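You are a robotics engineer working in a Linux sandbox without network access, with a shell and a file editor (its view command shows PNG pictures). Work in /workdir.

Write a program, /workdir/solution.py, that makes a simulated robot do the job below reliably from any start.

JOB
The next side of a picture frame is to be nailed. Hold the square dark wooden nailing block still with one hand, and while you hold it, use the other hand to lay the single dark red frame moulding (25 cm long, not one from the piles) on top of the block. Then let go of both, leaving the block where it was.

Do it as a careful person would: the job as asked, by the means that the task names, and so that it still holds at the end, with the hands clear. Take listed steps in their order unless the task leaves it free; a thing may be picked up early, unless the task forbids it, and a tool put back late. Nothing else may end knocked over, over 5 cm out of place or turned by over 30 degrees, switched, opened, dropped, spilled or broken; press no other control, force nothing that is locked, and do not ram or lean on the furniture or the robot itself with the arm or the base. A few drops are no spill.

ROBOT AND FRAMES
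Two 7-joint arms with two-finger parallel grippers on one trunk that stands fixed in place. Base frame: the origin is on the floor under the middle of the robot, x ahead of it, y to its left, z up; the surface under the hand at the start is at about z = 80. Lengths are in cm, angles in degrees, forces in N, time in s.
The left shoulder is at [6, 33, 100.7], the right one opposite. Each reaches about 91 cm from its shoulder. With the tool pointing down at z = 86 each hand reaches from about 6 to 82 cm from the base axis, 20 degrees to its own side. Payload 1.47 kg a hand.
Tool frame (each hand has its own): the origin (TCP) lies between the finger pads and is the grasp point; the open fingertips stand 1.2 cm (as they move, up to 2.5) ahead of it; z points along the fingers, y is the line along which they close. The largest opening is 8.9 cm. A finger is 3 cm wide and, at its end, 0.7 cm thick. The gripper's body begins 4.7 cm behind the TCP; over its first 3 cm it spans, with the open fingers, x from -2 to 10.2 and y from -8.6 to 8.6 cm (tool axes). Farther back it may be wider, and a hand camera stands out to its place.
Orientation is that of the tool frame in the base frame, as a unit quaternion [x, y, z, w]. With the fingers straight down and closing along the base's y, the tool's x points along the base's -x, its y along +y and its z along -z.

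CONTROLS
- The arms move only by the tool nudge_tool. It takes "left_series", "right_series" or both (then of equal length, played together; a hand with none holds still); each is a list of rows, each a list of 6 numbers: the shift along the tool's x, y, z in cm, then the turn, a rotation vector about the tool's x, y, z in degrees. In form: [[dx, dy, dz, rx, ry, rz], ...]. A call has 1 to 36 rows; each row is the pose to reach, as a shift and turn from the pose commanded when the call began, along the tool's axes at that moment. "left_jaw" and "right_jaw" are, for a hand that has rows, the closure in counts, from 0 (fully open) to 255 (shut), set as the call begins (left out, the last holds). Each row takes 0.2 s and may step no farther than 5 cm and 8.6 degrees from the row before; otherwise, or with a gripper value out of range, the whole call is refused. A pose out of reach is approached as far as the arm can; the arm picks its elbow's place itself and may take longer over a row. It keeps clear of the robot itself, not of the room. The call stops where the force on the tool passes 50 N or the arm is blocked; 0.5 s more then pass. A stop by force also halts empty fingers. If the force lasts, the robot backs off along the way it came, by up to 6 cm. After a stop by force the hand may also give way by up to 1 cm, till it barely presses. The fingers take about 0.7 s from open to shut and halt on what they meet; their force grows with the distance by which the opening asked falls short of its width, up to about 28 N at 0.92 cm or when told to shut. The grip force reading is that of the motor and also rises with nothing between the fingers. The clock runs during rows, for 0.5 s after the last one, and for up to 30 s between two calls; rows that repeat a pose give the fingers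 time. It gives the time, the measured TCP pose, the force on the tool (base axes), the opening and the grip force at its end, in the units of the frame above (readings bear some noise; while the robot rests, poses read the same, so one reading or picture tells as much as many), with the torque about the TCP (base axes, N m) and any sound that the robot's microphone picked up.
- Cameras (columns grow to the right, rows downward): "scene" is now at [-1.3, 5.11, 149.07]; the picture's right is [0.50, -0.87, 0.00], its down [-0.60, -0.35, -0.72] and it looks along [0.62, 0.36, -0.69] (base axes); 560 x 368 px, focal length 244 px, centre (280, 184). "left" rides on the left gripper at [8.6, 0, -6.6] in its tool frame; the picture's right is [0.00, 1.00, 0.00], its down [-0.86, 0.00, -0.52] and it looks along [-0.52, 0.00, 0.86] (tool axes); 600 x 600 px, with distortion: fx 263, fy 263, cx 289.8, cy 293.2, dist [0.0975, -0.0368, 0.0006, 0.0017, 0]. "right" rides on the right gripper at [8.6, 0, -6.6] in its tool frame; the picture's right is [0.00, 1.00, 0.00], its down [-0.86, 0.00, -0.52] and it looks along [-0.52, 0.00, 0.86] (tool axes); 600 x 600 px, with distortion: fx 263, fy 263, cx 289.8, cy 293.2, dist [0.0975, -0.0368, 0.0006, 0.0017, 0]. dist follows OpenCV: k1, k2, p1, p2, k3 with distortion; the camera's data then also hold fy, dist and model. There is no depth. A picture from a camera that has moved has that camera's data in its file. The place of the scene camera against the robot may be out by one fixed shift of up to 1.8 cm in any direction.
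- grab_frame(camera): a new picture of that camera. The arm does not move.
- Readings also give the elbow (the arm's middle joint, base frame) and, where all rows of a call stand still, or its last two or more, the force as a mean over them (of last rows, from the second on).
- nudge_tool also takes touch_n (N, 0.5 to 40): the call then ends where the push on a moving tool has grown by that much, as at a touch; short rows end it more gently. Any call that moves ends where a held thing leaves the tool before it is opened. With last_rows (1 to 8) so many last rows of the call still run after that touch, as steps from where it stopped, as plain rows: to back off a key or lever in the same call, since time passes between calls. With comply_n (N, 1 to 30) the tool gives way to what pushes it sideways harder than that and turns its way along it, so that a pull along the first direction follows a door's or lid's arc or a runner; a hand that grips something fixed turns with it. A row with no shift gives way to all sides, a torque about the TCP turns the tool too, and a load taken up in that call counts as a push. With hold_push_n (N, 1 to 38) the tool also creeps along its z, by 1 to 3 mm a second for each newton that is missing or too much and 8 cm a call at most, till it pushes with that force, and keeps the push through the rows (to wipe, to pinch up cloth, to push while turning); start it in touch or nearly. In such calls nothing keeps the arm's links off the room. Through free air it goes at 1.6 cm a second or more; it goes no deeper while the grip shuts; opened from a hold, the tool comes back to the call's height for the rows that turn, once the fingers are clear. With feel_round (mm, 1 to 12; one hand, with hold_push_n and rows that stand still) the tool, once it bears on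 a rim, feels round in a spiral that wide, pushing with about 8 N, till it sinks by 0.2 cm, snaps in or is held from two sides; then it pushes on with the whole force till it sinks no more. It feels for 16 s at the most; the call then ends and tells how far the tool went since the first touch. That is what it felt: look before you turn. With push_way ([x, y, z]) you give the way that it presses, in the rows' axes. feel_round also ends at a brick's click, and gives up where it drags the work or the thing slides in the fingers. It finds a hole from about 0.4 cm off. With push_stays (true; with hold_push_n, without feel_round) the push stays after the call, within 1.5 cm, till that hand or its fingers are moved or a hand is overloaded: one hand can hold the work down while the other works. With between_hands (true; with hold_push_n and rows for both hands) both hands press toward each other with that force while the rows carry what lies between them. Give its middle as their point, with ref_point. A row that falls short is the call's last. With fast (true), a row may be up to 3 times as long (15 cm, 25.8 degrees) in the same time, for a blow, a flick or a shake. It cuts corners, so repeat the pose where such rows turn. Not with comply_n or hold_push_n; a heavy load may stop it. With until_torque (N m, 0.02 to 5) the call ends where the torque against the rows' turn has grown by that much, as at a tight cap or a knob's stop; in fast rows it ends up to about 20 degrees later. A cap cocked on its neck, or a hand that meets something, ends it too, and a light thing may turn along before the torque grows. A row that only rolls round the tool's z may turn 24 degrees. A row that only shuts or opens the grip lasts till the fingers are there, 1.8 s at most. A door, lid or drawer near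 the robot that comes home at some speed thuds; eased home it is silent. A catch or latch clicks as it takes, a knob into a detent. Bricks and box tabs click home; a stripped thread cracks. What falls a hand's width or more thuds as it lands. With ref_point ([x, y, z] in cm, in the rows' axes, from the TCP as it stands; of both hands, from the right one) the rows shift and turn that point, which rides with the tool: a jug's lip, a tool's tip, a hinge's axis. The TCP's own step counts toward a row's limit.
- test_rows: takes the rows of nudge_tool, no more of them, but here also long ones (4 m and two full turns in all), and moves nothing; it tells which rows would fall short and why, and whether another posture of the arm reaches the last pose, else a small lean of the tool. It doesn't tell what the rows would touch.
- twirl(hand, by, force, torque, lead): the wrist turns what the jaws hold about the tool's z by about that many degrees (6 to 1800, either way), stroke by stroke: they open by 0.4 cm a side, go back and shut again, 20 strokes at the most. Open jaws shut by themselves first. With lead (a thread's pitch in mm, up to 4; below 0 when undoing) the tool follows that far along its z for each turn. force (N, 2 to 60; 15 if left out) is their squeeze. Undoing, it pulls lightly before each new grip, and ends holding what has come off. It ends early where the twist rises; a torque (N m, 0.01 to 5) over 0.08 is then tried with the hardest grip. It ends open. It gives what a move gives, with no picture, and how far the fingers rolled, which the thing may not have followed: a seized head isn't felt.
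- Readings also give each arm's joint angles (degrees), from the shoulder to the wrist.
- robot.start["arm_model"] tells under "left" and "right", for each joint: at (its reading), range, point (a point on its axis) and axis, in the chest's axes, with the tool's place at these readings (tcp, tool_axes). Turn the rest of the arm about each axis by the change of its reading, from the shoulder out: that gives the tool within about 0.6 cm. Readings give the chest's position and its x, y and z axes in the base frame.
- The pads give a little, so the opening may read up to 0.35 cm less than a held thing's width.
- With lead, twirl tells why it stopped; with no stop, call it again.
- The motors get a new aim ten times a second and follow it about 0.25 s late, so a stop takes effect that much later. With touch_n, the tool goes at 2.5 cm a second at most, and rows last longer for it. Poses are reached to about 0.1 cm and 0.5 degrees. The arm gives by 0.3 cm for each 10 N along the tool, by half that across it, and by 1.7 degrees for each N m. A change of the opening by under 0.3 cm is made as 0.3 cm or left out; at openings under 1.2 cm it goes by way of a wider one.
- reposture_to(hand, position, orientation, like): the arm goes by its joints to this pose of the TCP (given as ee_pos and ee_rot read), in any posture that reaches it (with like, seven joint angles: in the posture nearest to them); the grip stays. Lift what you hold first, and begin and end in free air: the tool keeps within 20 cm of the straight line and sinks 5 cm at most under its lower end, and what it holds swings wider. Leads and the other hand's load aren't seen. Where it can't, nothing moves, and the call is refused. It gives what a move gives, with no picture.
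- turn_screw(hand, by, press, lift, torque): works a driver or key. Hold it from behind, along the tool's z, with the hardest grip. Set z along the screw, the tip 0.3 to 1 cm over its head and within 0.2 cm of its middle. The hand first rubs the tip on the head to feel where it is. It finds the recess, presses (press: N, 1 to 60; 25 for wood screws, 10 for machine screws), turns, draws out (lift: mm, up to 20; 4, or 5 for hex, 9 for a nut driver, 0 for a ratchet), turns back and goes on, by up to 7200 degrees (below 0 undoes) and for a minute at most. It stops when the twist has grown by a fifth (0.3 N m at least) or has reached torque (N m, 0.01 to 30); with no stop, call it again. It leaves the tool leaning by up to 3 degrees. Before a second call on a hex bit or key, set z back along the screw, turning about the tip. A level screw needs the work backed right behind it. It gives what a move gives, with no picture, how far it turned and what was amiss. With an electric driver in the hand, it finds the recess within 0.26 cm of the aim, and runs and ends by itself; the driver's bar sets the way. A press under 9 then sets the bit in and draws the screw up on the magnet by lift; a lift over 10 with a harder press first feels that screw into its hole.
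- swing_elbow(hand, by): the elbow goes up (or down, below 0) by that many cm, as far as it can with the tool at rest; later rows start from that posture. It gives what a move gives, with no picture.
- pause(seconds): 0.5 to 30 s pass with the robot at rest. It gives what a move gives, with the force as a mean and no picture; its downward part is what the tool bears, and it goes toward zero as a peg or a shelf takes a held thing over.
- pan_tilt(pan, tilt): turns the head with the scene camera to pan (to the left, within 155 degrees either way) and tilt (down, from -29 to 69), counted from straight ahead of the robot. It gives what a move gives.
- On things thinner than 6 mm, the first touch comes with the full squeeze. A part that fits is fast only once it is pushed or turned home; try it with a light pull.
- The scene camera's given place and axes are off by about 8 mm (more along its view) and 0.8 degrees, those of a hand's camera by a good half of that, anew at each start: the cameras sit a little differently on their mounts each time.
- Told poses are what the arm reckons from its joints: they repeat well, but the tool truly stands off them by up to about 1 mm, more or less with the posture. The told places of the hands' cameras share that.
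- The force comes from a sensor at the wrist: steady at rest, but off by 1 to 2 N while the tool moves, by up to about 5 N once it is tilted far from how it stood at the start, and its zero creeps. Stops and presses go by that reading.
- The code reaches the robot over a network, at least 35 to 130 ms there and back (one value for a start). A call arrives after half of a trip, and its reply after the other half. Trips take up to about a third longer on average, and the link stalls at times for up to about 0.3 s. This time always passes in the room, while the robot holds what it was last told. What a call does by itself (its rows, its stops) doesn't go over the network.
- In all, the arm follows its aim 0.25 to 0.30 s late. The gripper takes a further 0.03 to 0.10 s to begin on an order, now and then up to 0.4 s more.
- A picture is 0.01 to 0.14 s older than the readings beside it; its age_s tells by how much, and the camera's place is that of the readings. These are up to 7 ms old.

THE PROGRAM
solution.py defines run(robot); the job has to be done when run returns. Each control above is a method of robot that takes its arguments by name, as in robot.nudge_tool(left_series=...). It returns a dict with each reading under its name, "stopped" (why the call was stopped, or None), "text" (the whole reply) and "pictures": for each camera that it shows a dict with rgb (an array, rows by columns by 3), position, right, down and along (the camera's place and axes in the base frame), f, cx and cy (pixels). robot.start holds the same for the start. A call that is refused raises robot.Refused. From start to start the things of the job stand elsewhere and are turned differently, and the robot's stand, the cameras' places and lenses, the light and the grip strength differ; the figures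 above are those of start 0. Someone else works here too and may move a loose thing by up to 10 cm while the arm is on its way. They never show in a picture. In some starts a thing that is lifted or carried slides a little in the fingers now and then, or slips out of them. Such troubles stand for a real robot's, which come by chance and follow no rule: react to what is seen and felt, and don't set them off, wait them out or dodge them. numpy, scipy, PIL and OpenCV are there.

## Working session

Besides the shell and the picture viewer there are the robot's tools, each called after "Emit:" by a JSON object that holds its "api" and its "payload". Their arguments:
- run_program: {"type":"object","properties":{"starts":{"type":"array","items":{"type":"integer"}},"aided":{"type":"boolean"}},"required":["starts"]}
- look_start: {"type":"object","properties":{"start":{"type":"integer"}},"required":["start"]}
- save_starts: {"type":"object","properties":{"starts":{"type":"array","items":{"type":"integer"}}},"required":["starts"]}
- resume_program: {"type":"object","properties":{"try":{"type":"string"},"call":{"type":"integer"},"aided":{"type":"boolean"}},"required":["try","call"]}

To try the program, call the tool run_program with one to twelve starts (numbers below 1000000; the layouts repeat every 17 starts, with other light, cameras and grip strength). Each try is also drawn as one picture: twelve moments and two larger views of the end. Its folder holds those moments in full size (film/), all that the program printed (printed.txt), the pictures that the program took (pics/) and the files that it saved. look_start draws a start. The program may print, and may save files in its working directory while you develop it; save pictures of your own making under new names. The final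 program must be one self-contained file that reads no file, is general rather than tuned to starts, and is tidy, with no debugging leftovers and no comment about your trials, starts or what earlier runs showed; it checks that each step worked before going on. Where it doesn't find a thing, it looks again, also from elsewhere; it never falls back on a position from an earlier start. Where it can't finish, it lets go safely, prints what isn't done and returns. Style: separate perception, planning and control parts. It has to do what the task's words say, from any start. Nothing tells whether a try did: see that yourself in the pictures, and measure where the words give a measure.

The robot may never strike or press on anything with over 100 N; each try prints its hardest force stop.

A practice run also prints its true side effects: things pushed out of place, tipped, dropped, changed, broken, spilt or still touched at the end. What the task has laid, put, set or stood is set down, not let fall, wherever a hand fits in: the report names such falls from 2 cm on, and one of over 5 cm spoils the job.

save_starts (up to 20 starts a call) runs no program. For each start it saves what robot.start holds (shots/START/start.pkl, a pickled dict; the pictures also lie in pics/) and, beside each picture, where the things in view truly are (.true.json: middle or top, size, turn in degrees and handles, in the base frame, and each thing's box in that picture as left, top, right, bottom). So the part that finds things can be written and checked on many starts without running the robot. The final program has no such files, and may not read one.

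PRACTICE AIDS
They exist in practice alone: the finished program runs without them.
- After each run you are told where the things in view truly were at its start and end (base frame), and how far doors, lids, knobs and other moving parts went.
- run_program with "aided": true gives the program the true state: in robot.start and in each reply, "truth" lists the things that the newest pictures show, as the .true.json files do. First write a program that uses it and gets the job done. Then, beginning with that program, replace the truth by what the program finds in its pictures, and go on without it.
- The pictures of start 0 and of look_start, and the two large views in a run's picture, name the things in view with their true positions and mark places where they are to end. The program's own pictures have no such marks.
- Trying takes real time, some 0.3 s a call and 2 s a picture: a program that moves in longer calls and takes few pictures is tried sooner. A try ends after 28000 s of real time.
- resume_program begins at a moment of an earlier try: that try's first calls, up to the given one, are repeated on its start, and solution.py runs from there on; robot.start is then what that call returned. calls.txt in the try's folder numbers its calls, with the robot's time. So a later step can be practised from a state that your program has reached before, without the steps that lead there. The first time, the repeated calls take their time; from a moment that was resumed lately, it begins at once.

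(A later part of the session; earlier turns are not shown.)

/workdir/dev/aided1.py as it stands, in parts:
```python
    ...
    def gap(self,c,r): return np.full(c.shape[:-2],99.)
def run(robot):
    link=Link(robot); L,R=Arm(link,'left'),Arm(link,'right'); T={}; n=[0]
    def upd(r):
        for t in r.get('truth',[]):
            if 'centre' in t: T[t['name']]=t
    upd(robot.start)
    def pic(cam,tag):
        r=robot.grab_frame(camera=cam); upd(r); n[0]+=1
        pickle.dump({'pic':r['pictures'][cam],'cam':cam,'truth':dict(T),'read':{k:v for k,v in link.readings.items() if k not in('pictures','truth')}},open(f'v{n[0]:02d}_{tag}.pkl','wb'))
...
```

Emit:
{"api": "run_program", "payload": {"starts": [0,15], "aided": true}}

```text
start 0: the program ran to its end; ended at 74 s after 49 calls; force stops 0; side effects: none; picture: runs/005_start0/film.png
truly, at the start (base frame, cm): nailing block middle [55.5, 0.4, 81.8], turned 89.0 degrees; twenty-five centimetre red frame moulding middle [54.0, 37.9, 80.9], turned -87.0 degrees; nailing block top [56.3, 0.4, 83.0], turned 88.0 degrees; drill speed switch middle [42.3, -43.7, 82.6], slid to 0.0 (shut 0.0, open 1.0); drill clutch ring middle [48.7, -46.8, 82.5], turned to -0.0 degrees (shut 0.0, open 288.0); drill chuck middle [52.0, -47.0, 82.4], turned to -0.0 degrees (shut 0.0, open 360.0); cordless drill middle [42.3, -51.0, 82.5], turned -3.0 degrees; red mini drawer middle [74.8, 60.6, 99.6], slid to 0.0 (shut 0.0, open 8.8)
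truly, at the end (base frame, cm): nailing block middle [55.5, 0.4, 81.8], turned 89.0 degrees; twenty-five centimetre red frame moulding middle [57.7, 1.8, 83.9], turned 139.0 degrees; nailing block top [56.3, 0.4, 83.0], turned 88.0 degrees
truly, parts that move: drill speed switch slides from 0 (shut) to 10 (open) mm: 0 at the start, 0 to 0 on the way, 0 at the end; drill clutch ring turns from 0 (shut) to 288 (open) degrees: -0 at the start, -0 to -0 on the way, -0 at the end; drill chuck turns from 0 (shut) to 360 (open) degrees: -0 at the start, -0 to -0 on the way, -0 at the end; red mini drawer slides from 0 (shut) to 88 (open) mm: 0 at the start, 0 to 0 on the way, 0 at the end; drill trigger slides from 0 (shut) to 8 (open) mm: -0 at the start, -0 to -0 on the way, -0 at the end; front battery catch turns from 0 (shut) to 10 (open) degrees: -0 at the start, -0 to -0 on the way, -0 at the end; rear battery catch turns from 0 (shut) to 10 (open) degrees: -0 at the start, -0 to -0 on the way, -0 at the end; blue mini drawer slides from 0 (shut) to 88 (open) mm: -0 at the start, -0 to -0 on the way, -0 at the end
(55.5, 0.4, 80.0) at -1 degrees m (54.0, 37.9, 80.0) at -87 degrees tilt 0 F [-3.5 -2.4 11.6] w 8.88
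plan [ 54.   37.9  83.2 -87.   30. ] [[54.0, 37.9, 88.7, -87.0, 30.0], [57.8, 1.9, 88.7, -41.0, 30.0]] [ 57.8   1.9  86.2 -41.   30. ]
hoverM b (55.5, 0.4, 80.0) at -1 degrees m (54.0, 37.9, 80.0) at -87 degrees tilt 0 F [-3.  -1.6 11.3] w 8.88
touch False [-0.04  0.03  0.06  0.01 -0.08]
around b (55.5, 0.4, 80.0) at -1 degrees m (54.0, 37.9, 80.0) at -87 degrees tilt 0 F [-2.8 -1.6 11.2] w 6.48
grip 3.01 28.4 [ 0.2 -1.1 -0.1] [-0.08  0.02  0.08  0.01 -0.08]
TROUBLE the left hand did not arrive: stopped in row 4 (left hand): the held thing left the tool; the commanded pose is now the measured one
lost b (55.5, 0.4, 80.0) at -1 degrees m (53.8, 37.8, 80.0) at -89 degrees tilt 0 F [-2.8 -1.6 11.2] w 0.0
lookM b (55.5, 0.4, 80.0) at -1 degrees m (53.8, 37.8, 80.0) at -89 degrees tilt 0 F [-1.9 -1.2 12.8] w 8.88
plan [53.8 37.8 83.2 91.  30. ] [[53.8, 37.8, 88.7, 91.0, 30.0], [57.8, 1.9, 88.7, -41.0, 30.0]] [ 57.8   1.9  86.2 -41.   30. ]
hoverM b (55.5, 0.4, 80.0) at -1 degrees m (53.8, 37.8, 80.0) at -89 degrees tilt 0 F [-2.1 -1.5 13.2] w 8.88
touch False [-0.03 -0.02  0.03  0.07  0.  ]
around b (55.5, 0.4, 80.0) at -1 degrees m (53.8, 37.8, 80.0) at -89 degrees tilt 0 F [-1.6 -1.1 12.6] w 6.48
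grip 3.01 28.0 [-0.5  0.7  0.2] [-0.06 -0.02  0.04  0.07  0.  ]
lifted b (55.5, 0.4, 80.0) at -1 degrees m (53.8, 37.8, 85.5) at -89 degrees tilt 0 F [-1.6 -0.8 12.7] w 3.01
above b (55.5, 0.4, 80.0) at -1 degrees m (57.9, 1.8, 85.3) at 139 degrees tilt 0 F [-1.7 -1.  12.7] w 3.01
aboveR b (55.5, 0.4, 80.0) at -1 degrees m (57.8, 1.8, 85.3) at 139 degrees tilt 0 F [-1.7 -1.  12.7] w 3.01
lay True stopped in row 8 (left hand): the force on the tool changed by as much as was asked; the commanded pose now lies on the row's line, as far along as the tool got [-0.12 -0.12  0.14 -0.16  0.16] [ 0.  -0.5  0.1]
down b (55.5, 0.4, 80.0) at -1 degrees m (57.7, 1.8, 83.0) at 139 degrees tilt 0 F [-1.5 -0.9 12.4] w 3.01
laid b (55.5, 0.4, 80.0) at -1 degrees m (57.7, 1.8, 83.0) at 139 degrees tilt 0 F [-1.5 -1.3 12.4] w 8.88
laidR b (55.5, 0.4, 80.0) at -1 degrees m (57.7, 1.8, 83.0) at 139 degrees tilt 0 F [-1.5 -1.3 12.4] w 8.88
end b (55.5, 0.4, 80.0) at -1 degrees m (57.7, 1.8, 83.0) at 139 degrees tilt 0 F [-0.3  0.2 -0.2] w 8.88
tower {'name': 'mini drawer tower', 'centre': [74.8, 61.2, 91.9], 'size': [12.8, 16.4, 23.9], 'yaw': -90.0, 'tilt': 0, 'foot_top_z': [80.0, 103.9]}

start 15: the program ran to its end; ended at 56 s after 38 calls; force stops 0; side effects: none; picture: runs/005_start15/film.png
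truly, at the start (base frame, cm): nailing block middle [85.9, 1.5, 81.8], turned 93.0 degrees; twenty-five centimetre red frame moulding middle [66.5, 33.3, 80.9], turned 51.0 degrees; nailing block top [86.7, 1.5, 83.0], turned 92.0 degrees; drill speed switch middle [47.3, -43.7, 82.6], slid to 0.0 (shut 0.0, open 1.0); drill clutch ring middle [53.7, -46.8, 82.5], turned to -0.0 degrees (shut 0.0, open 288.0); cordless drill middle [47.3, -51.0, 82.5], turned -3.0 degrees; drill chuck middle [57.0, -47.0, 82.4], turned to -0.0 degrees (shut 0.0, open 360.0); charcoal picture frame middle [34.4, -52.4, 82.7], turned -92.0 degrees
truly, at the end (base frame, cm): nailing block middle [85.9, 1.5, 81.8], turned 93.0 degrees; twenty-five centimetre red frame moulding middle [86.6, 3.0, 83.9], turned -37.0 degrees; nailing block top [86.7, 1.5, 83.0], turned 92.0 degrees
truly, parts that move: drill speed switch slides from 0 (shut) to 10 (open) mm: 0 at the start, 0 to 0 on the way, 0 at the end; drill clutch ring turns from 0 (shut) to 288 (open) degrees: -0 at the start, -0 to -0 on the way, -0 at the end; drill chuck turns from 0 (shut) to 360 (open) degrees: -0 at the start, -0 to -0 on the way, -0 at the end; drill trigger slides from 0 (shut) to 8 (open) mm: -0 at the start, -0 to -0 on the way, -0 at the end; rear battery catch turns from 0 (shut) to 10 (open) degrees: -0 at the start, -0 to -0 on the way, -0 at the end; front battery catch turns from 0 (shut) to 10 (open) degrees: -0 at the start, -0 to -0 on the way, -0 at the end; red mini drawer slides from 0 (shut) to 88 (open) mm: 0 at the start, 0 to 0 on the way, 0 at the end; blue mini drawer slides from 0 (shut) to 88 (open) mm: -0 at the start, -0 to -0 on the way, -0 at the end
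parkL b (85.9, 1.5, 80.0) at 3 degrees m (66.5, 33.3, 80.0) at 51 degrees tilt 0 F [-0.2  0.3 -0.6] w 8.89
parkR b (85.9, 1.5, 80.0) at 3 degrees m (66.5, 33.3, 80.0) at 51 degrees tilt 0 F [-0.2  0.3 -0.6] w 8.89
lookB b (85.9, 1.5, 80.0) at 3 degrees m (66.5, 33.3, 80.0) at 51 degrees tilt 0 F [-0.6  0.6 -1.4] w 8.89
hold [78.4 -6.2 85.7 20.3 50. ]
hoverB b (85.9, 1.5, 80.0) at 3 degrees m (66.5, 33.3, 80.0) at 51 degrees tilt 0 F [-1.5  1.1 -1.4] w 8.89
touch True [ 0.09 -0.03  0.09 -0.25  0.05]
press [ 0.14 -0.02  0.07 -0.26  0.95] [-6.3 -1.3 12.2] ["right joints allow a turn about the tool's z of: [240.0, -240.0]"]
held b (85.9, 1.5, 80.0) at 3 degrees m (66.5, 33.3, 80.0) at 51 degrees tilt 0 F [-6.3 -1.3 12.2] w 8.89
lookM b (85.9, 1.5, 80.0) at 3 degrees m (66.5, 33.3, 80.0) at 51 degrees tilt 0 F [-5.9 -1.1 12.1] w 8.89
plan [66.5 33.3 83.  51.  50. ] [[66.5, 33.3, 88.5, 51.0, 50.0], [86.6, 3.0, 88.5, -37.0, 50.0]] [ 86.6   3.   86.  -37.   50. ]
hoverM b (85.9, 1.5, 80.0) at 3 degrees m (66.5, 33.3, 80.0) at 51 degrees tilt 0 F [-5.7 -1.  12. ] w 8.89
touch False [ 0.02 -0.05 -0.07 -0.21  0.1 ]
around b (85.9, 1.5, 80.0) at 3 degrees m (66.5, 33.3, 80.0) at 51 degrees tilt 0 F [-5.4 -1.  11.9] w 6.49
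grip 2.99 27.6 [0.2 0.4 1.9] [ 0.06 -0.02 -0.02  0.08  0.05]
lifted b (85.9, 1.5, 80.0) at 3 degrees m (66.4, 33.4, 85.5) at 51 degrees tilt 0 F [-4.7 -0.4 11.5] w 2.99
above b (85.9, 1.5, 80.0) at 3 degrees m (86.6, 2.9, 85.6) at -38 degrees tilt 0 F [-5.1 -0.3 11.8] w 2.99
aboveR b (85.9, 1.5, 80.0) at 3 degrees m (86.6, 2.9, 85.6) at -38 degrees tilt 0 F [-5.1 -0.3 11.8] w 2.99
lay True stopped in row 9 (left hand): the force on the tool changed by as much as was asked; the commanded pose now lies on the row's line, as far along as the tool got [-0.03 -0.01  0.03 -0.1   0.31] [0.4 0.  0.2]
down b (85.9, 1.5, 80.0) at 3 degrees m (86.6, 2.9, 83.0) at -38 degrees tilt 0 F [-4.8 -0.6 11.8] w 2.99
laid b (85.9, 1.5, 80.0) at 3 degrees m (86.6, 3.0, 83.0) at -37 degrees tilt 0 F [-4.9 -0.3 11.7] w 8.89
laidR b (85.9, 1.5, 80.0) at 3 degrees m (86.6, 3.0, 83.0) at -37 degrees tilt 0 F [-4.9 -0.3 11.7] w 8.89
end b (85.9, 1.5, 80.0) at 3 degrees m (86.6, 3.0, 83.0) at -37 degrees tilt 0 F [-1.2  0.2 -0.6] w 8.89
tower {'name': 'mini drawer tower', 'centre': [79.8, 61.2, 91.9], 'size': [12.8, 16.4, 23.9], 'yaw': -90.0, 'tilt': 0, 'foot_top_z': [80.0, 103.9]}
```

View /workdir/runs/005_start15/film.png

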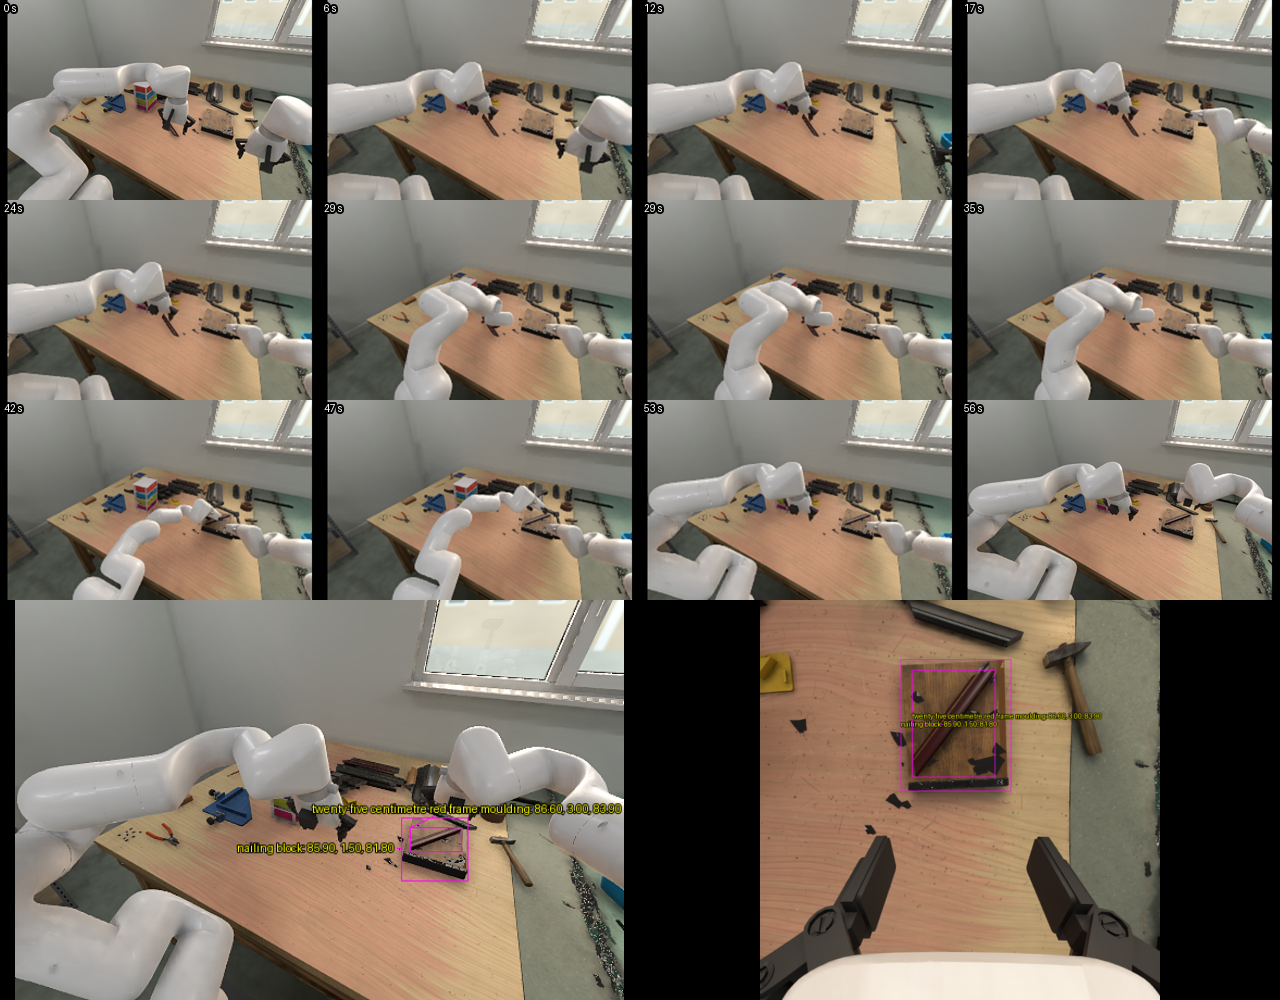

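```bash
cd /workdir; head -9 runs/005_start0/printed.txt | cut -c1-200; cat runs/005_start0/calls.txt | sed -n 14,26p
```

```text
parkL b (55.5, 0.4, 80.0) at -1 degrees m (54.0, 37.9, 80.0) at -87 degrees tilt 0 F [-0.6  0.1 -0.2] w 8.88
parkR b (55.5, 0.4, 80.0) at -1 degrees m (54.0, 37.9, 80.0) at -87 degrees tilt 0 F [-0.6  0.1 -0.2] w 8.88
lookB b (55.5, 0.4, 80.0) at -1 degrees m (54.0, 37.9, 80.0) at -87 degrees tilt 0 F [-0.3  0.  -0.2] w 8.88
hold [47.5 -6.8 85.7 32.3 50. ]
hoverB b (55.5, 0.4, 80.0) at -1 degrees m (54.0, 37.9, 80.0) at -87 degrees tilt 0 F [-0.2  0.  -0.4] w 8.88
touch True [-0.02  0.11 -0.01  0.09  0.13]
press [ 0.02  0.15 -0.03  0.01  0.78] [-4.  -2.3 12. ] ["right joints allow a turn about the tool's z of: [290.0, -180.0]"]
held b (55.5, 0.4, 80.0) at -1 degrees m (54.0, 37.9, 80.0) at -87 degrees tilt 0 F [-4.  -2.3 12. ] w 8.88
lookM b (55.5, 0.4, 80.0) at -1 degrees m (54.0, 37.9, 80.0) at -87 degrees tilt 0 F [-3.5 -2.4 11.6] w 8.88
14 25.4 s nudge_tool
15 25.5 s grab_frame
16 29.7 s nudge_tool
17 29.8 s grab_frame
18 31.0 s nudge_tool
19 33.3 s nudge_tool
20 33.4 s grab_frame
21 35.2 s nudge_tool
22 36.5 s nudge_tool
23 36.6 s grab_frame
24 38.7 s nudge_tool
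25 41.9 s nudge_tool
26 42.0 s grab_frame
```

```bash
cd /workdir; sed -i 's/^def run(robot):/def run(robot):\n    import sys; sys.stdout=open("log.txt","w",buffering=1)/' dev/aided1.py; cat src/00_head.py src/20_plan.py src/30_ctrl.py dev/aided1.py > solution.py; python3 -c "import solution"
```

```text
(no output)
```

Emit:
{"api": "run_program", "payload": {"starts": [1,2,3,4,5,6,7,8,9,10,11,12], "aided": true}}

```text
start 1: the program ran to its end; ended at 52 s after 37 calls; force stops 0; side effects: none; picture: runs/006_start1/film.png
truly, at the start (base frame, cm): nailing block middle [65.4, 0.8, 81.8], turned -83.0 degrees; twenty-five centimetre red frame moulding middle [52.1, 31.3, 80.9], turned -17.0 degrees; nailing block top [64.6, 0.7, 83.0], turned -84.0 degrees; drill speed switch middle [42.3, -43.7, 82.6], slid to 0.0 (shut 0.0, open 1.0)
truly, at the end (base frame, cm): nailing block middle [65.4, 0.8, 81.8], turned -83.0 degrees; twenty-five centimetre red frame moulding middle [66.1, 0.9, 83.9], turned -53.0 degrees; nailing block top [64.6, 0.7, 83.0], turned -84.0 degrees
truly, parts that move: drill speed switch slides from 0 (shut) to 10 (open) mm: 0 at the start, 0 to 0 on the way, 0 at the end; drill clutch ring turns from 0 (shut) to 288 (open) degrees: -0 at the start, -0 to -0 on the way, -0 at the end; drill chuck turns from 0 (shut) to 360 (open) degrees: -0 at the start, -0 to -0 on the way, -0 at the end; drill trigger slides from 0 (shut) to 8 (open) mm: -0 at the start, -0 to -0 on the way, -0 at the end; rear battery catch turns from 0 (shut) to 10 (open) degrees: -0 at the start, -0 to -0 on the way, -0 at the end; front battery catch turns from 0 (shut) to 10 (open) degrees: -0 at the start, -0 to -0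 on the way, -0 at the end; blue mini drawer slides from 0 (shut) to 88 (open) mm: -0 at the start, -0 to -0 on the way, -0 at the end; green mini drawer slides from 0 (shut) to 88 (open) mm: -0 at the start, -0 to -0 on the way, -0 at the end

start 2: the program ran to its end; ended at 53 s after 38 calls; force stops 0; side effects: none; picture: runs/006_start2/film.png
truly, at the start (base frame, cm): nailing block middle [74.3, -3.1, 81.8], turned 86.0 degrees; twenty-five centimetre red frame moulding middle [65.7, 15.7, 80.9], turned -3.0 degrees; nailing block top [75.1, -3.2, 83.0], turned 85.0 degrees; drill speed switch middle [42.3, -43.7, 82.6], slid to 0.0 (shut 0.0, open 1.0); drill clutch ring middle [48.7, -46.8, 82.5], turned to -0.0 degrees (shut 0.0, open 288.0); drill chuck middle [52.0, -47.0, 82.4], turned to -0.0 degrees (shut 0.0, open 360.0); cordless drill middle [42.3, -51.0, 82.5], turned -3.0 degrees; drill trigger middle [44.8, -50.8, 82.5], slid to -0.0 (shut 0.0, open 0.8); charcoal picture frame middle [29.4, -52.4, 82.7], turned -92.0 degrees
truly, at the end (base frame, cm): nailing block middle [74.3, -3.1, 81.8], turned 86.0 degrees; twenty-five centimetre red frame moulding middle [76.8, -1.7, 83.9], turned -44.0 degrees; nailing block top [75.1, -3.2, 83.0], turned 85.0 degrees
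truly, parts that move: drill speed switch slides from 0 (shut) to 10 (open) mm: 0 at the start, 0 to 0 on the way, 0 at the end; drill clutch ring turns from 0 (shut) to 288 (open) degrees: -0 at the start, -0 to -0 on the way, -0 at the end; drill chuck turns from 0 (shut) to 360 (open) degrees: -0 at the start, -0 to -0 on the way, -0 at the end; drill trigger slides from 0 (shut) to 8 (open) mm: -0 at the start, -0 to -0 on the way, -0 at the end; rear battery catch turns from 0 (shut) to 10 (open) degrees: -0 at the start, -0 to -0 on the way, -0 at the end; front battery catch turns from 0 (shut) to 10 (open) degrees: -0 at the start, -0 to -0 on the way, -0 at the end

start 3: the program ran to its end; ended at 53 s after 37 calls; force stops 0; side effects: none; picture: runs/006_start3/film.png
truly, at the start (base frame, cm): nailing block middle [66.1, -1.6, 81.8], turned -29.0 degrees; twenty-five centimetre red frame moulding middle [63.7, 27.4, 80.9], turned 35.0 degrees; nailing block top [65.7, -2.3, 83.0], turned -30.0 degrees; drill speed switch middle [42.3, -48.7, 82.6], slid to 0.0 (shut 0.0, open 1.0)
truly, at the end (base frame, cm): nailing block middle [66.1, -1.6, 81.8], turned -29.0 degrees; twenty-five centimetre red frame moulding middle [65.8, -2.2, 83.9], turned -69.0 degrees; nailing block top [65.7, -2.3, 83.0], turned -30.0 degrees; blue mini drawer middle [74.8, 55.6, 93.8], slid to -0.0 (shut 0.0, open 8.8)
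truly, parts that move: drill speed switch slides from 0 (shut) to 10 (open) mm: 0 at the start, 0 to 0 on the way, 0 at the end; red mini drawer slides from 0 (shut) to 88 (open) mm: 0 at the start, 0 to 0 on the way, 0 at the end; blue mini drawer slides from 0 (shut) to 88 (open) mm: -0 at the start, -0 to -0 on the way, -0 at the end; drill clutch ring turns from 0 (shut) to 288 (open) degrees: -0 at the start, -0 to -0 on the way, -0 at the end; drill chuck turns from 0 (shut) to 360 (open) degrees: -0 at the start, -0 to -0 on the way, -0 at the end; drill trigger slides from 0 (shut) to 8 (open) mm: -0 at the start, -0 to -0 on the way, -0 at the end; green mini drawer slides from 0 (shut) to 88 (open) mm: -0 at the start, -0 to -0 on the way, -0 at the end; pink mini drawer slides from 0 (shut) to 88 (open) mm: -0 at the start, -0 to -0 on the way, -0 at the end

start 4: the program ran to its end; ended at 64 s after 44 calls; force stops 0; side effects: none; picture: runs/006_start4/film.png
truly, at the start (base frame, cm): nailing block middle [78.2, 2.1, 81.8], turned 77.0 degrees; twenty-five centimetre red frame moulding middle [65.2, 36.1, 80.9], turned 139.0 degrees; nailing block top [79.0, 1.9, 83.0], turned 76.0 degrees; drill speed switch middle [47.3, -43.7, 82.6], slid to 0.0 (shut 0.0, open 1.0); drill clutch ring middle [53.7, -46.8, 82.5], turned to -0.0 degrees (shut 0.0, open 288.0)
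truly, at the end (base frame, cm): nailing block middle [78.2, 2.1, 81.8], turned 77.0 degrees; twenty-five centimetre red frame moulding middle [80.7, 3.0, 83.9], turned 128.0 degrees; nailing block top [79.0, 1.9, 83.0], turned 76.0 degrees
truly, parts that move: drill speed switch slides from 0 (shut) to 10 (open) mm: 0 at the start, 0 to 0 on the way, 0 at the end; drill clutch ring turns from 0 (shut) to 288 (open) degrees: -0 at the start, -0 to -0 on the way, -0 at the end; drill chuck turns from 0 (shut) to 360 (open) degrees: -0 at the start, -0 to -0 on the way, -0 at the end; drill trigger slides from 0 (shut) to 8 (open) mm: -0 at the start, -0 to -0 on the way, -0 at the end; rear battery catch turns from 0 (shut) to 10 (open) degrees: -0 at the start, -0 to -0 on the way, -0 at the end; front battery catch turns from 0 (shut) to 10 (open) degrees: -0 at the start, -0 to -0 on the way, -0 at the end; red mini drawer slides from 0 (shut) to 88 (open) mm: 0 at the start, 0 to 0 on the way, 0 at the end; blue mini drawer slides from 0 (shut) to 88 (open) mm: -0 at the start, -0 to -0 on the way, -0 at the end

start 5: the program ran to its end; ended at 56 s after 37 calls; force stops 0; side effects: none; picture: runs/006_start5/film.png
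truly, at the start (base frame, cm): nailing block middle [57.8, -13.0, 81.8], turned -152.0 degrees; twenty-five centimetre red frame moulding middle [76.7, 17.6, 80.9], turned 171.0 degrees; nailing block top [57.4, -12.3, 83.0], turned -153.0 degrees; drill speed switch middle [42.3, -43.7, 82.6], slid to 0.0 (shut 0.0, open 1.0); drill clutch ring middle [48.7, -46.8, 82.5], turned to -0.0 degrees (shut 0.0, open 288.0); drill chuck middle [52.0, -47.0, 82.4], turned to -0.0 degrees (shut 0.0, open 360.0); cordless drill middle [42.3, -51.0, 82.5], turned -3.0 degrees; drill trigger middle [44.8, -50.8, 82.5], slid to -0.0 (shut 0.0, open 0.8); charcoal picture frame middle [29.4, -52.4, 82.7], turned -92.0 degrees; black picture frame middle [29.2, -52.2, 80.9], turned -90.0 degrees
truly, at the end (base frame, cm): nailing block middle [57.8, -13.0, 81.8], turned -152.0 degrees; twenty-five centimetre red frame moulding middle [58.1, -10.3, 83.9], turned 157.0 degrees; nailing block top [57.4, -12.3, 83.0], turned -153.0 degrees; drill speed switch middle [42.3, -43.7, 82.6], slid to 0.0 (shut 0.0, open 1.0); drill clutch ring middle [48.7, -46.8, 82.5], turned to -0.0 degrees (shut 0.0, open 288.0); drill chuck middle [52.0, -47.0, 82.4], turned to -0.0 degrees (shut 0.0, open 360.0); cordless drill middle [42.3, -51.0, 82.5], turned -3.0 degrees
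truly, parts that move: drill speed switch slides from 0 (shut) to 10 (open) mm: 0 at the start, 0 to 0 on the way, 0 at the end; drill clutch ring turns from 0 (shut) to 288 (open) degrees: -0 at the start, -0 to -0 on the way, -0 at the end; drill chuck turns from 0 (shut) to 360 (open) degrees: -0 at the start, -0 to -0 on the way, -0 at the end; drill trigger slides from 0 (shut) to 8 (open) mm: -0 at the start, -0 to -0 on the way, -0 at the end; front battery catch turns from 0 (shut) to 10 (open) degrees: -0 at the start, -0 to -0 on the way, -0 at the end; rear battery catch turns from 0 (shut) to 10 (open) degrees: -0 at the start, -0 to -0 on the way, -0 at the end

start 6: the program ran to its end; ended at 56 s after 38 calls; force stops 0; side effects: none; picture: runs/006_start6/film.png
truly, at the start (base frame, cm): nailing block middle [73.3, -2.2, 81.8], turned -101.0 degrees; twenty-five centimetre red frame moulding middle [73.3, 21.0, 80.9], turned 30.0 degrees; nailing block top [72.5, -2.1, 83.0], turned -102.0 degrees; drill speed switch middle [42.3, -43.7, 82.6], slid to 0.0 (shut 0.0, open 1.0); drill clutch ring middle [48.7, -46.8, 82.5], turned to -0.0 degrees (shut 0.0, open 288.0); drill chuck middle [52.0, -47.0, 82.4], turned to -0.0 degrees (shut 0.0, open 360.0); cordless drill middle [42.3, -51.0, 82.5], turned -3.0 degrees; drill trigger middle [44.8, -50.8, 82.5], slid to -0.0 (shut 0.0, open 0.8); charcoal picture frame middle [29.4, -52.4, 82.7], turned -92.0 degrees
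truly, at the end (base frame, cm): nailing block middle [73.3, -2.2, 81.8], turned -101.0 degrees; twenty-five centimetre red frame moulding middle [74.0, -2.3, 83.9], turned -71.0 degrees; nailing block top [72.5, -2.1, 83.0], turned -102.0 degrees
truly, parts that move: drill speed switch slides from 0 (shut) to 10 (open) mm: 0 at the start, 0 to 0 on the way, 0 at the end; drill clutch ring turns from 0 (shut) to 288 (open) degrees: -0 at the start, -0 to -0 on the way, -0 at the end; drill chuck turns from 0 (shut) to 360 (open) degrees: -0 at the start, -0 to -0 on the way, -0 at the end; drill trigger slides from 0 (shut) to 8 (open) mm: -0 at the start, -0 to -0 on the way, -0 at the end; rear battery catch turns from 0 (shut) to 10 (open) degrees: -0 at the start, -0 to -0 on the way, -0 at the end; front battery catch turns from 0 (shut) to 10 (open) degrees: -0 at the start, -0 to -0 on the way, -0 at the end; red mini drawer slides from 0 (shut) to 88 (open) mm: 0 at the start, 0 to 0 on the way, 0 at the end; blue mini drawer slides from 0 (shut) to 88 (open) mm: -0 at the start, -0 to -0 on the way, -0 at the end

start 7: the program ran to its end; ended at 72 s after 51 calls; force stops 0; side effects: none; picture: runs/006_start7/film.png
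truly, at the start (base frame, cm): nailing block middle [73.3, -2.7, 81.8], turned -101.0 degrees; twenty-five centimetre red frame moulding middle [72.2, 32.3, 80.9], turned -19.0 degrees; nailing block top [72.5, -2.5, 83.0], turned -102.0 degrees
truly, at the end (base frame, cm): nailing block middle [73.3, -2.7, 81.8], turned -101.0 degrees; twenty-five centimetre red frame moulding middle [74.0, -2.7, 83.9], turned -71.0 degrees; nailing block top [72.5, -2.5, 83.0], turned -102.0 degrees
truly, parts that move: red mini drawer slides from 0 (shut) to 88 (open) mm: 0 at the start, 0 to 0 on the way, 0 at the end; blue mini drawer slides from 0 (shut) to 88 (open) mm: -0 at the start, -0 to -0 on the way, -0 at the end; drill speed switch slides from 0 (shut) to 10 (open) mm: 0 at the start, 0 to 0 on the way, 0 at the end; drill clutch ring turns from 0 (shut) to 288 (open) degrees: -0 at the start, -0 to -0 on the way, -0 at the end; drill chuck turns from 0 (shut) to 360 (open) degrees: -0 at the start, -0 to -0 on the way, -0 at the end; drill trigger slides from 0 (shut) to 8 (open) mm: -0 at the start, -0 to -0 on the way, -0 at the end; green mini drawer slides from 0 (shut) to 88 (open) mm: -0 at the start, -0 to -0 on the way, -0 at the end; pink mini drawer slides from 0 (shut) to 88 (open) mm: -0 at the start, -0 to -0 on the way, -0 at the end

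start 8: the program ran to its end; ended at 62 s after 44 calls; force stops 0; side effects: none; picture: runs/006_start8/film.png
truly, at the start (base frame, cm): nailing block middle [76.2, -6.9, 81.8], turned -89.0 degrees; twenty-five centimetre red frame moulding middle [67.8, 19.7, 80.9], turned -66.0 degrees; nailing block top [75.4, -6.9, 83.0], turned -90.0 degrees; drill speed switch middle [42.3, -48.7, 82.6], slid to 0.0 (shut 0.0, open 1.0); red mini drawer middle [74.8, 55.6, 99.6], slid to 0.0 (shut 0.0, open 8.8)
truly, at the end (base frame, cm): nailing block middle [76.2, -6.9, 81.8], turned -89.0 degrees; twenty-five centimetre red frame moulding middle [75.4, -5.5, 83.9], turned -49.0 degrees; nailing block top [75.4, -6.9, 83.0], turned -90.0 degrees
truly, parts that move: drill speed switch slides from 0 (shut) to 10 (open) mm: 0 at the start, 0 to 0 on the way, 0 at the end; red mini drawer slides from 0 (shut) to 88 (open) mm: 0 at the start, 0 to 0 on the way, 0 at the end; blue mini drawer slides from 0 (shut) to 88 (open) mm: -0 at the start, -0 to -0 on the way, -0 at the end; drill clutch ring turns from 0 (shut) to 288 (open) degrees: -0 at the start, -0 to -0 on the way, -0 at the end; drill chuck turns from 0 (shut) to 360 (open) degrees: -0 at the start, -0 to -0 on the way, -0 at the end; drill trigger slides from 0 (shut) to 8 (open) mm: -0 at the start, -0 to -0 on the way, -0 at the end; green mini drawer slides from 0 (shut) to 88 (open) mm: -0 at the start, -0 to -0 on the way, -0 at the end; pink mini drawer slides from 0 (shut) to 88 (open) mm: -0 at the start, -0 to -0 on the way, -0 at the end

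start 9: the program ran to its end; ended at 57 s after 38 calls; force stops 0; side effects: none; picture: runs/006_start9/film.png
truly, at the start (base frame, cm): nailing block middle [81.2, -1.9, 81.8], turned -89.0 degrees; twenty-five centimetre red frame moulding middle [75.4, 27.3, 80.9], turned 58.0 degrees; nailing block top [80.4, -1.9, 83.0], turned -90.0 degrees; drill speed switch middle [47.3, -43.7, 82.6], slid to 0.0 (shut 0.0, open 1.0); drill clutch ring middle [53.7, -46.8, 82.5], turned to -0.0 degrees (shut 0.0, open 288.0); drill chuck middle [57.0, -47.0, 82.4], turned to -0.0 degrees (shut 0.0, open 360.0); cordless drill middle [47.3, -51.0, 82.5], turned -3.0 degrees
truly, at the end (base frame, cm): nailing block middle [81.2, -1.9, 81.8], turned -89.0 degrees; twenty-five centimetre red frame moulding middle [80.4, -2.0, 83.9], turned -49.0 degrees; nailing block top [80.4, -1.9, 83.0], turned -90.0 degrees
truly, parts that move: drill speed switch slides from 0 (shut) to 10 (open) mm: 0 at the start, 0 to 0 on the way, 0 at the end; drill clutch ring turns from 0 (shut) to 288 (open) degrees: -0 at the start, -0 to -0 on the way, -0 at the end; drill chuck turns from 0 (shut) to 360 (open) degrees: -0 at the start, -0 to -0 on the way, -0 at the end; drill trigger slides from 0 (shut) to 8 (open) mm: -0 at the start, -0 to -0 on the way, -0 at the end; rear battery catch turns from 0 (shut) to 10 (open) degrees: -0 at the start, -0 to -0 on the way, -0 at the end; front battery catch turns from 0 (shut) to 10 (open) degrees: -0 at the start, -0 to -0 on the way, -0 at the end; blue mini drawer slides from 0 (shut) to 88 (open) mm: -0 at the start, -0 to -0 on the way, -0 at the end; green mini drawer slides from 0 (shut) to 88 (open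) mm: -0 at the start, -0 to -0 on the way, -0 at the end

start 10: the program ran to its end; ended at 64 s after 49 calls; force stops 0; side effects: none; picture: runs/006_start10/film.png
truly, at the start (base frame, cm): nailing block middle [67.9, 4.5, 81.8], turned -169.0 degrees; twenty-five centimetre red frame moulding middle [69.4, 26.8, 80.9], turned 24.0 degrees; nailing block top [67.8, 5.3, 83.0], turned -170.0 degrees
truly, at the end (base frame, cm): nailing block middle [67.9, 4.5, 81.8], turned -169.0 degrees; twenty-five centimetre red frame moulding middle [67.5, 6.6, 83.9], turned -39.0 degrees; nailing block top [67.8, 5.3, 83.0], turned -170.0 degrees
truly, parts that move: red mini drawer slides from 0 (shut) to 88 (open) mm: 0 at the start, 0 to 0 on the way, 0 at the end; blue mini drawer slides from 0 (shut) to 88 (open) mm: -0 at the start, -0 to -0 on the way, -0 at the end; drill speed switch slides from 0 (shut) to 10 (open) mm: 0 at the start, 0 to 0 on the way, 0 at the end; drill clutch ring turns from 0 (shut) to 288 (open) degrees: -0 at the start, -0 to -0 on the way, -0 at the end; drill chuck turns from 0 (shut) to 360 (open) degrees: -0 at the start, -0 to -0 on the way, -0 at the end; drill trigger slides from 0 (shut) to 8 (open) mm: -0 at the start, -0 to -0 on the way, -0 at the end; green mini drawer slides from 0 (shut) to 88 (open) mm: -0 at the start, -0 to -0 on the way, -0 at the end; pink mini drawer slides from 0 (shut) to 88 (open) mm: -0 at the start, -0 to -0 on the way, -0 at the end

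start 11: the program ran to its end; ended at 53 s after 38 calls; force stops 0; side effects: none; picture: runs/006_start11/film.png
truly, at the start (base frame, cm): nailing block middle [73.9, 1.7, 81.8], turned -94.0 degrees; twenty-five centimetre red frame moulding middle [72.9, 23.3, 80.9], turned 159.0 degrees; nailing block top [73.1, 1.8, 83.0], turned -95.0 degrees; rear battery catch middle [38.5, -59.9, 82.6], turned to -0.0 degrees (shut 0.0, open 10.0); drill battery middle [41.4, -59.9, 82.5], turned -3.0 degrees; bronze water bottle middle [55.5, -69.2, 91.9], turned -90.0 degrees; cordless drill middle [42.3, -51.0, 82.5], turned -3.0 degrees; drill trigger middle [44.8, -50.8, 82.5], slid to -0.0 (shut 0.0, open 0.8); charcoal picture frame middle [29.4, -52.4, 82.7], turned -92.0 degrees; drill speed switch middle [42.3, -43.7, 82.6], slid to 0.0 (shut 0.0, open 1.0); big unglazed black frame middle [36.2, -78.8, 88.1], turned -89.0 degrees; drill clutch ring middle [48.7, -46.8, 82.5], turned to -0.0 degrees (shut 0.0, open 288.0); black picture frame middle [29.2, -52.2, 80.9], turned -90.0 degrees; drill chuck middle [52.0, -47.0, 82.4], turned to -0.0 degrees (shut 0.0, open 360.0); big unglazed black frame middle [36.7, -79.4, 86.3], turned -86.0 degrees; big unglazed black frame middle [35.9, -78.5, 84.5], turned -92.0 degrees
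truly, at the end (base frame, cm): nailing block middle [73.9, 1.7, 81.8], turned -94.0 degrees; twenty-five centimetre red frame moulding middle [74.8, 1.5, 83.9], turned 116.0 degrees; nailing block top [73.1, 1.7, 83.0], turned -95.0 degrees
truly, parts that move: rear battery catch turns from 0 (shut) to 10 (open) degrees: -0 at the start, -0 to -0 on the way, -0 at the end; drill trigger slides from 0 (shut) to 8 (open) mm: -0 at the start, -0 to -0 on the way, -0 at the end; drill speed switch slides from 0 (shut) to 10 (open) mm: 0 at the start, 0 to 0 on the way, 0 at the end; drill clutch ring turns from 0 (shut) to 288 (open) degrees: -0 at the start, -0 to -0 on the way, -0 at the end; drill chuck turns from 0 (shut) to 360 (open) degrees: -0 at the start, -0 to -0 on the way, -0 at the end; front battery catch turns from 0 (shut) to 10 (open) degrees: -0 at the start, -0 to -0 on the way, -0 at the end; red mini drawer slides from 0 (shut) to 88 (open) mm: 0 at the start, 0 to 0 on the way, 0 at the end; blue mini drawer slides from 0 (shut) to 88 (open) mm: -0 at the start, -0 to -0 on the way, -0 at the end

start 12: the program ran to its end; ended at 56 s after 38 calls; force stops 0; side effects: none; picture: runs/006_start12/film.png
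truly, at the start (base frame, cm): nailing block middle [70.8, 4.4, 81.8], turned 107.0 degrees; twenty-five centimetre red frame moulding middle [62.3, 42.7, 80.9], turned 61.0 degrees; nailing block top [71.6, 4.6, 83.0], turned 106.0 degrees; drill speed switch middle [42.3, -38.7, 82.6], slid to 0.0 (shut 0.0, open 1.0)
truly, at the end (base frame, cm): nailing block middle [70.8, 4.4, 81.8], turned 107.0 degrees; twenty-five centimetre red frame moulding middle [72.5, 6.6, 83.9], turned -23.0 degrees; nailing block top [71.6, 4.6, 83.0], turned 106.0 degrees
truly, parts that move: drill speed switch slides from 0 (shut) to 10 (open) mm: 0 at the start, 0 to 0 on the way, 0 at the end; drill clutch ring turns from 0 (shut) to 288 (open) degrees: -0 at the start, -0 to -0 on the way, -0 at the end; drill chuck turns from 0 (shut) to 360 (open) degrees: -0 at the start, -0 to -0 on the way, -0 at the end; drill trigger slides from 0 (shut) to 8 (open) mm: -0 at the start, -0 to -0 on the way, -0 at the end; front battery catch turns from 0 (shut) to 10 (open) degrees: -0 at the start, -0 to -0 on the way, -0 at the end; rear battery catch turns from 0 (shut) to 10 (open) degrees: -0 at the start, -0 to -0 on the way, -0 at the end; red mini drawer slides from 0 (shut) to 88 (open) mm: 0 at the start, 0 to 0 on the way, 0 at the end; blue mini drawer slides from 0 (shut) to 88 (open) mm: -0 at the start, -0 to -0 on the way, -0 at the end
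```

```bash
cd /workdir; for i in 1 2 3 4 5 6 7 8 9 10 11 12; do echo "== $i"; grep -E '^(hold|press|TROUB|lost|lay|tower)' runs/006_start$i/log.txt | sed -E "s/stopped in row.*tool got//; s/\[\"right.*//; s/\{'name': 'mini drawer tower', //; s/'size.*'yaw'/yaw/; s/, 'tilt.*//" | cut -c1-130; done 2>&1 | grep -v '^press' ; for i in 4 8 10; do echo == $i;  grep -E '^(lookM|hoverM|around|lifted|above |grip|touch)' runs/006_start$i/log.txt | sed -E 's/b \(.*degrees m/m/' | cut -c1-90; done
```

```text
== 1
hold [56.9 -7.6 85.7 26.5 50. ]
lay True  [ 0.04  0.07 -0.04  0.04  0.32] [-0.3  0.  -0.1]
tower 'centre': [74.8, 61.2, 91.9], yaw: -90.0
== 2
hold [65.9 -9.8 85.7 21.1 50. ]
lay True  [0.   0.01 0.02 0.18 0.13] [-0.5  1.  -0.3]
tower None
== 3
hold [55.1 -6.4 85.7 28.5 50. ]
lay True  [ 0.02 -0.06  0.4  -0.34  0.07] [ 0.  -0.1  0.9]
tower 'centre': [74.8, 56.2, 91.9], yaw: -90.0
== 4
hold [68.9 -3.2 85.7 25.3 50. ]
lay True  [-0.07  0.04  0.07  0.16  0.32] [-0.3  0.3  0.6]
tower 'centre': [79.8, 61.2, 91.9], yaw: -90.0
== 5
hold [ 55.1 -23.4  85.8  36.   40. ]
lay True  [ 0.01  0.01 -0.01 -0.39  0.07] [ 0.5 -0.1 -0.7]
tower None
== 6
hold [62.6 -7.6 85.7 24.2 50. ]
lay True  [0.04 0.04 0.04 0.19 0.12] [0.2 0.6 0.1]
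tower 'centre': [74.8, 61.2, 91.9], yaw: -90.0
== 7
hold [62.6 -8.1 85.7 23.8 50. ]
TROUBLE the left hand did not arrive: stopped in row 7 (left hand): the held thing left the tool; the commanded pose is now the me
lost b (73.3, -2.7, 80.0) at 169 degrees m (71.5, 21.4, 80.0) at -27 degrees tilt 0 F [-2.7 -1.3 12.2] w 0.0
lay True  [ 0.02  0.02 -0.03 -0.04  0.08] [-0.2 -0.3 -0.4]
tower 'centre': [74.8, 56.2, 91.9], yaw: -90.0
== 8
hold [ 66.8 -14.4  85.7  17.   50. ]
lay True  [ 0.02 -0.07  0.47  0.08  0.09] [0.1 0.1 0.1]
tower 'centre': [74.8, 56.2, 91.9], yaw: -90.0
== 9
hold [71.8 -9.4 85.7 19.8 50. ]
lay True  [-0.05 -0.03 -0.06 -0.08 -0.01] [ 1.1 -0.3  0.4]
tower 'centre': [79.8, 61.2, 91.9], yaw: -90.0
== 10
hold [62.2 -4.6 85.7 26.8 50. ]
TROUBLE the left hand did not arrive: stopped in row 4 (left hand): the held thing left the tool; the commanded pose is now the me
lost b (67.9, 4.5, 80.0) at 101 degrees m (69.6, 26.8, 80.0) at 25 degrees tilt 0 F [-5.5 -3.4 12.4] w 0.0
lay True  [-0.05 -0.02 -0.01 -0.13  0.05] [-0.1  0.   0.4]
tower 'centre': [74.8, 56.2, 91.9], yaw: -90.0
== 11
hold [63.9 -4.9 85.7 25.9 50. ]
lay True  [ 0.08 -0.06  0.34  0.14  0.03] [-0.1 -0.1  0.1]
tower 'centre': [74.8, 61.2, 91.9], yaw: -90.0
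== 12
hold [65.4 -4.9 85.7 25.3 50. ]
lay True  [-0.01  0.03 -0.04  0.17 -0.06] [-0.2 -0.3  0.4]
tower 'centre': [74.8, 66.2, 91.9], yaw: -90.0
== 4
touch True [-0.01  0.03 -0.15  0.04  0.08]
lookM m (65.2, 36.1, 80.0) at 139 degrees tilt 0 F [-5.6 -1.4 11.4] w 8.88
hoverM m (65.2, 36.1, 80.0) at 139 degrees tilt 0 F [-5.8 -1.5 11.6] w 8.88
touch False [-0.02  0.   -0.03  0.04  0.04]
around m (57.1, 33.2, 80.0) at 139 degrees tilt 0 F [-6.1 -1.6 11.8] w 6.47
hoverM m (57.1, 33.2, 80.0) at 139 degrees tilt 0 F [-3.8 -0.9 11.7] w 6.47
touch False [-0.02  0.09 -0.02 -0.08 -0.07]
around m (57.1, 33.2, 80.0) at 139 degrees tilt 0 F [-4.  -1.  11.7] w 6.47
grip 3.0 27.7 [-0.1  0.6  0.1] [-0.06  0.08  0.03  0.08  0.01]
lifted m (57.2, 33.2, 85.4) at 140 degrees tilt 0 F [-4.3 -1.3 11.9] w 3.0
above m (80.8, 3.1, 85.5) at 128 degrees tilt 0 F [-4.1 -0.8 12. ] w 3.0
== 8
touch True [ 0.03 -0.03 -0.07  0.   -0.16]
lookM m (67.8, 19.7, 80.0) at -66 degrees tilt 0 F [-3.7 -1.4 12.5] w 8.89
hoverM m (67.8, 19.7, 80.0) at -66 degrees tilt 0 F [-3.4 -1.2 12.4] w 8.89
touch True [ 0.05  0.05  0.63 -0.25 -0.01]
around m (67.5, 26.3, 80.0) at -67 degrees tilt 0 F [-3.4 -1.4 12.3] w 6.49
hoverM m (67.5, 26.3, 80.0) at -67 degrees tilt 0 F [-3.3 -1.6 12.3] w 6.49
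touch False [ 0.06 -0.03  0.06  0.18 -0.09]
around m (67.5, 26.3, 80.0) at -67 degrees tilt 0 F [-3.2 -1.2 12.7] w 6.49
grip 2.99 21.4 [-0.4 -0.3  2.3] [ 0.03 -0.05  0.14 -0.26 -0.12]
lifted m (67.5, 26.4, 85.2) at -66 degrees tilt 1 F [-2.8 -1.2 12.3] w 2.99
above m (75.3, -5.4, 84.8) at -49 degrees tilt 1 F [-2.8 -1.2 12.4] w 2.99
== 10
touch True [-0.02  0.06 -0.01  0.19 -0.07]
lookM m (69.4, 26.8, 80.0) at 24 degrees tilt 0 F [-5.2 -3.  11.7] w 8.87
hoverM m (69.4, 26.8, 80.0) at 24 degrees tilt 0 F [-5.5 -3.1 12. ] w 8.87
touch False [-0.01 -0.04 -0.05 -0.03 -0.17]
around m (69.4, 26.8, 80.0) at 24 degrees tilt 0 F [-5.6 -3.1 12.2] w 6.48
grip 3.0 28.2 [-0.3  0.1  0.5] [ 0.    0.03 -0.09 -0.04 -0.07]
lookM m (69.6, 26.8, 80.0) at 25 degrees tilt 0 F [-4.9 -1.7 12. ] w 8.87
hoverM m (69.6, 26.8, 80.0) at 25 degrees tilt 0 F [-5.6 -2.4 12.5] w 8.87
touch False [ 0.02  0.04 -0.    0.19 -0.22]
around m (69.6, 26.8, 80.0) at 25 degrees tilt 0 F [-5.  -1.8 11.9] w 6.48
grip 3.0 28.3 [-0.8  0.   2.6] [-0.01 -0.03 -0.01  0.18  0.21]
lifted m (69.7, 26.9, 85.4) at 25 degrees tilt 1 F [-4.8 -1.6 11.6] w 3.0
above m (67.5, 6.6, 85.5) at -39 degrees tilt 0 F [-5. -2. 12.] w 3.0
```

```bash
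cd /workdir; cat > dev/data.py <<'E'
import pickle,glob,re,cv2,numpy as np
def views(pattern='*',runs='runs/00[56]_*'):
    fs=sorted(glob.glob(f'{runs}/v*_{pattern}.pkl'),key=lambda f:(int(re.search(r'start(\d+)',f).group(1)),f))
    for f in fs:
        d=pickle.load(open(f,'rb')); d['file']=f; d['name']=re.search(r'start(\d+)',f).group(1)+':'+f.split('/')[-1][1:-4]; yield d
def sheet(ims,path,cols,size=300):
    out=[]
    for n,im in ims:
        im=cv2.resize(im,(size,int(size*im.shape[0]/im.shape[1])),interpolation=cv2.INTER_AREA)
        cv2.putText(im,n,(3,14),0,0.5,(255,0,0),2); out.append(im)
    while len(out)%cols: out.append(out[0]*0)
    cv2.imwrite(path,np.vstack([np.hstack(out[i:i+cols]) for i in range(0,len(out),cols)]))
E
cd /workdir; python3 -c "
import sys; sys.path.insert(0,'dev')
from data import *
ims=[]
for s in (1,2,5,7,9,15):
    for t in ('lookB','hoverB','held','lookM','around','laid'):
        d=next(views(t,f'runs/00[56]_start{s}')); ims.append((d['name'],d['pic']['rgb'][:,:,::-1].copy()))
sheet(ims,'dev/v.png',6,300)
"
```

```text
(no output)
```

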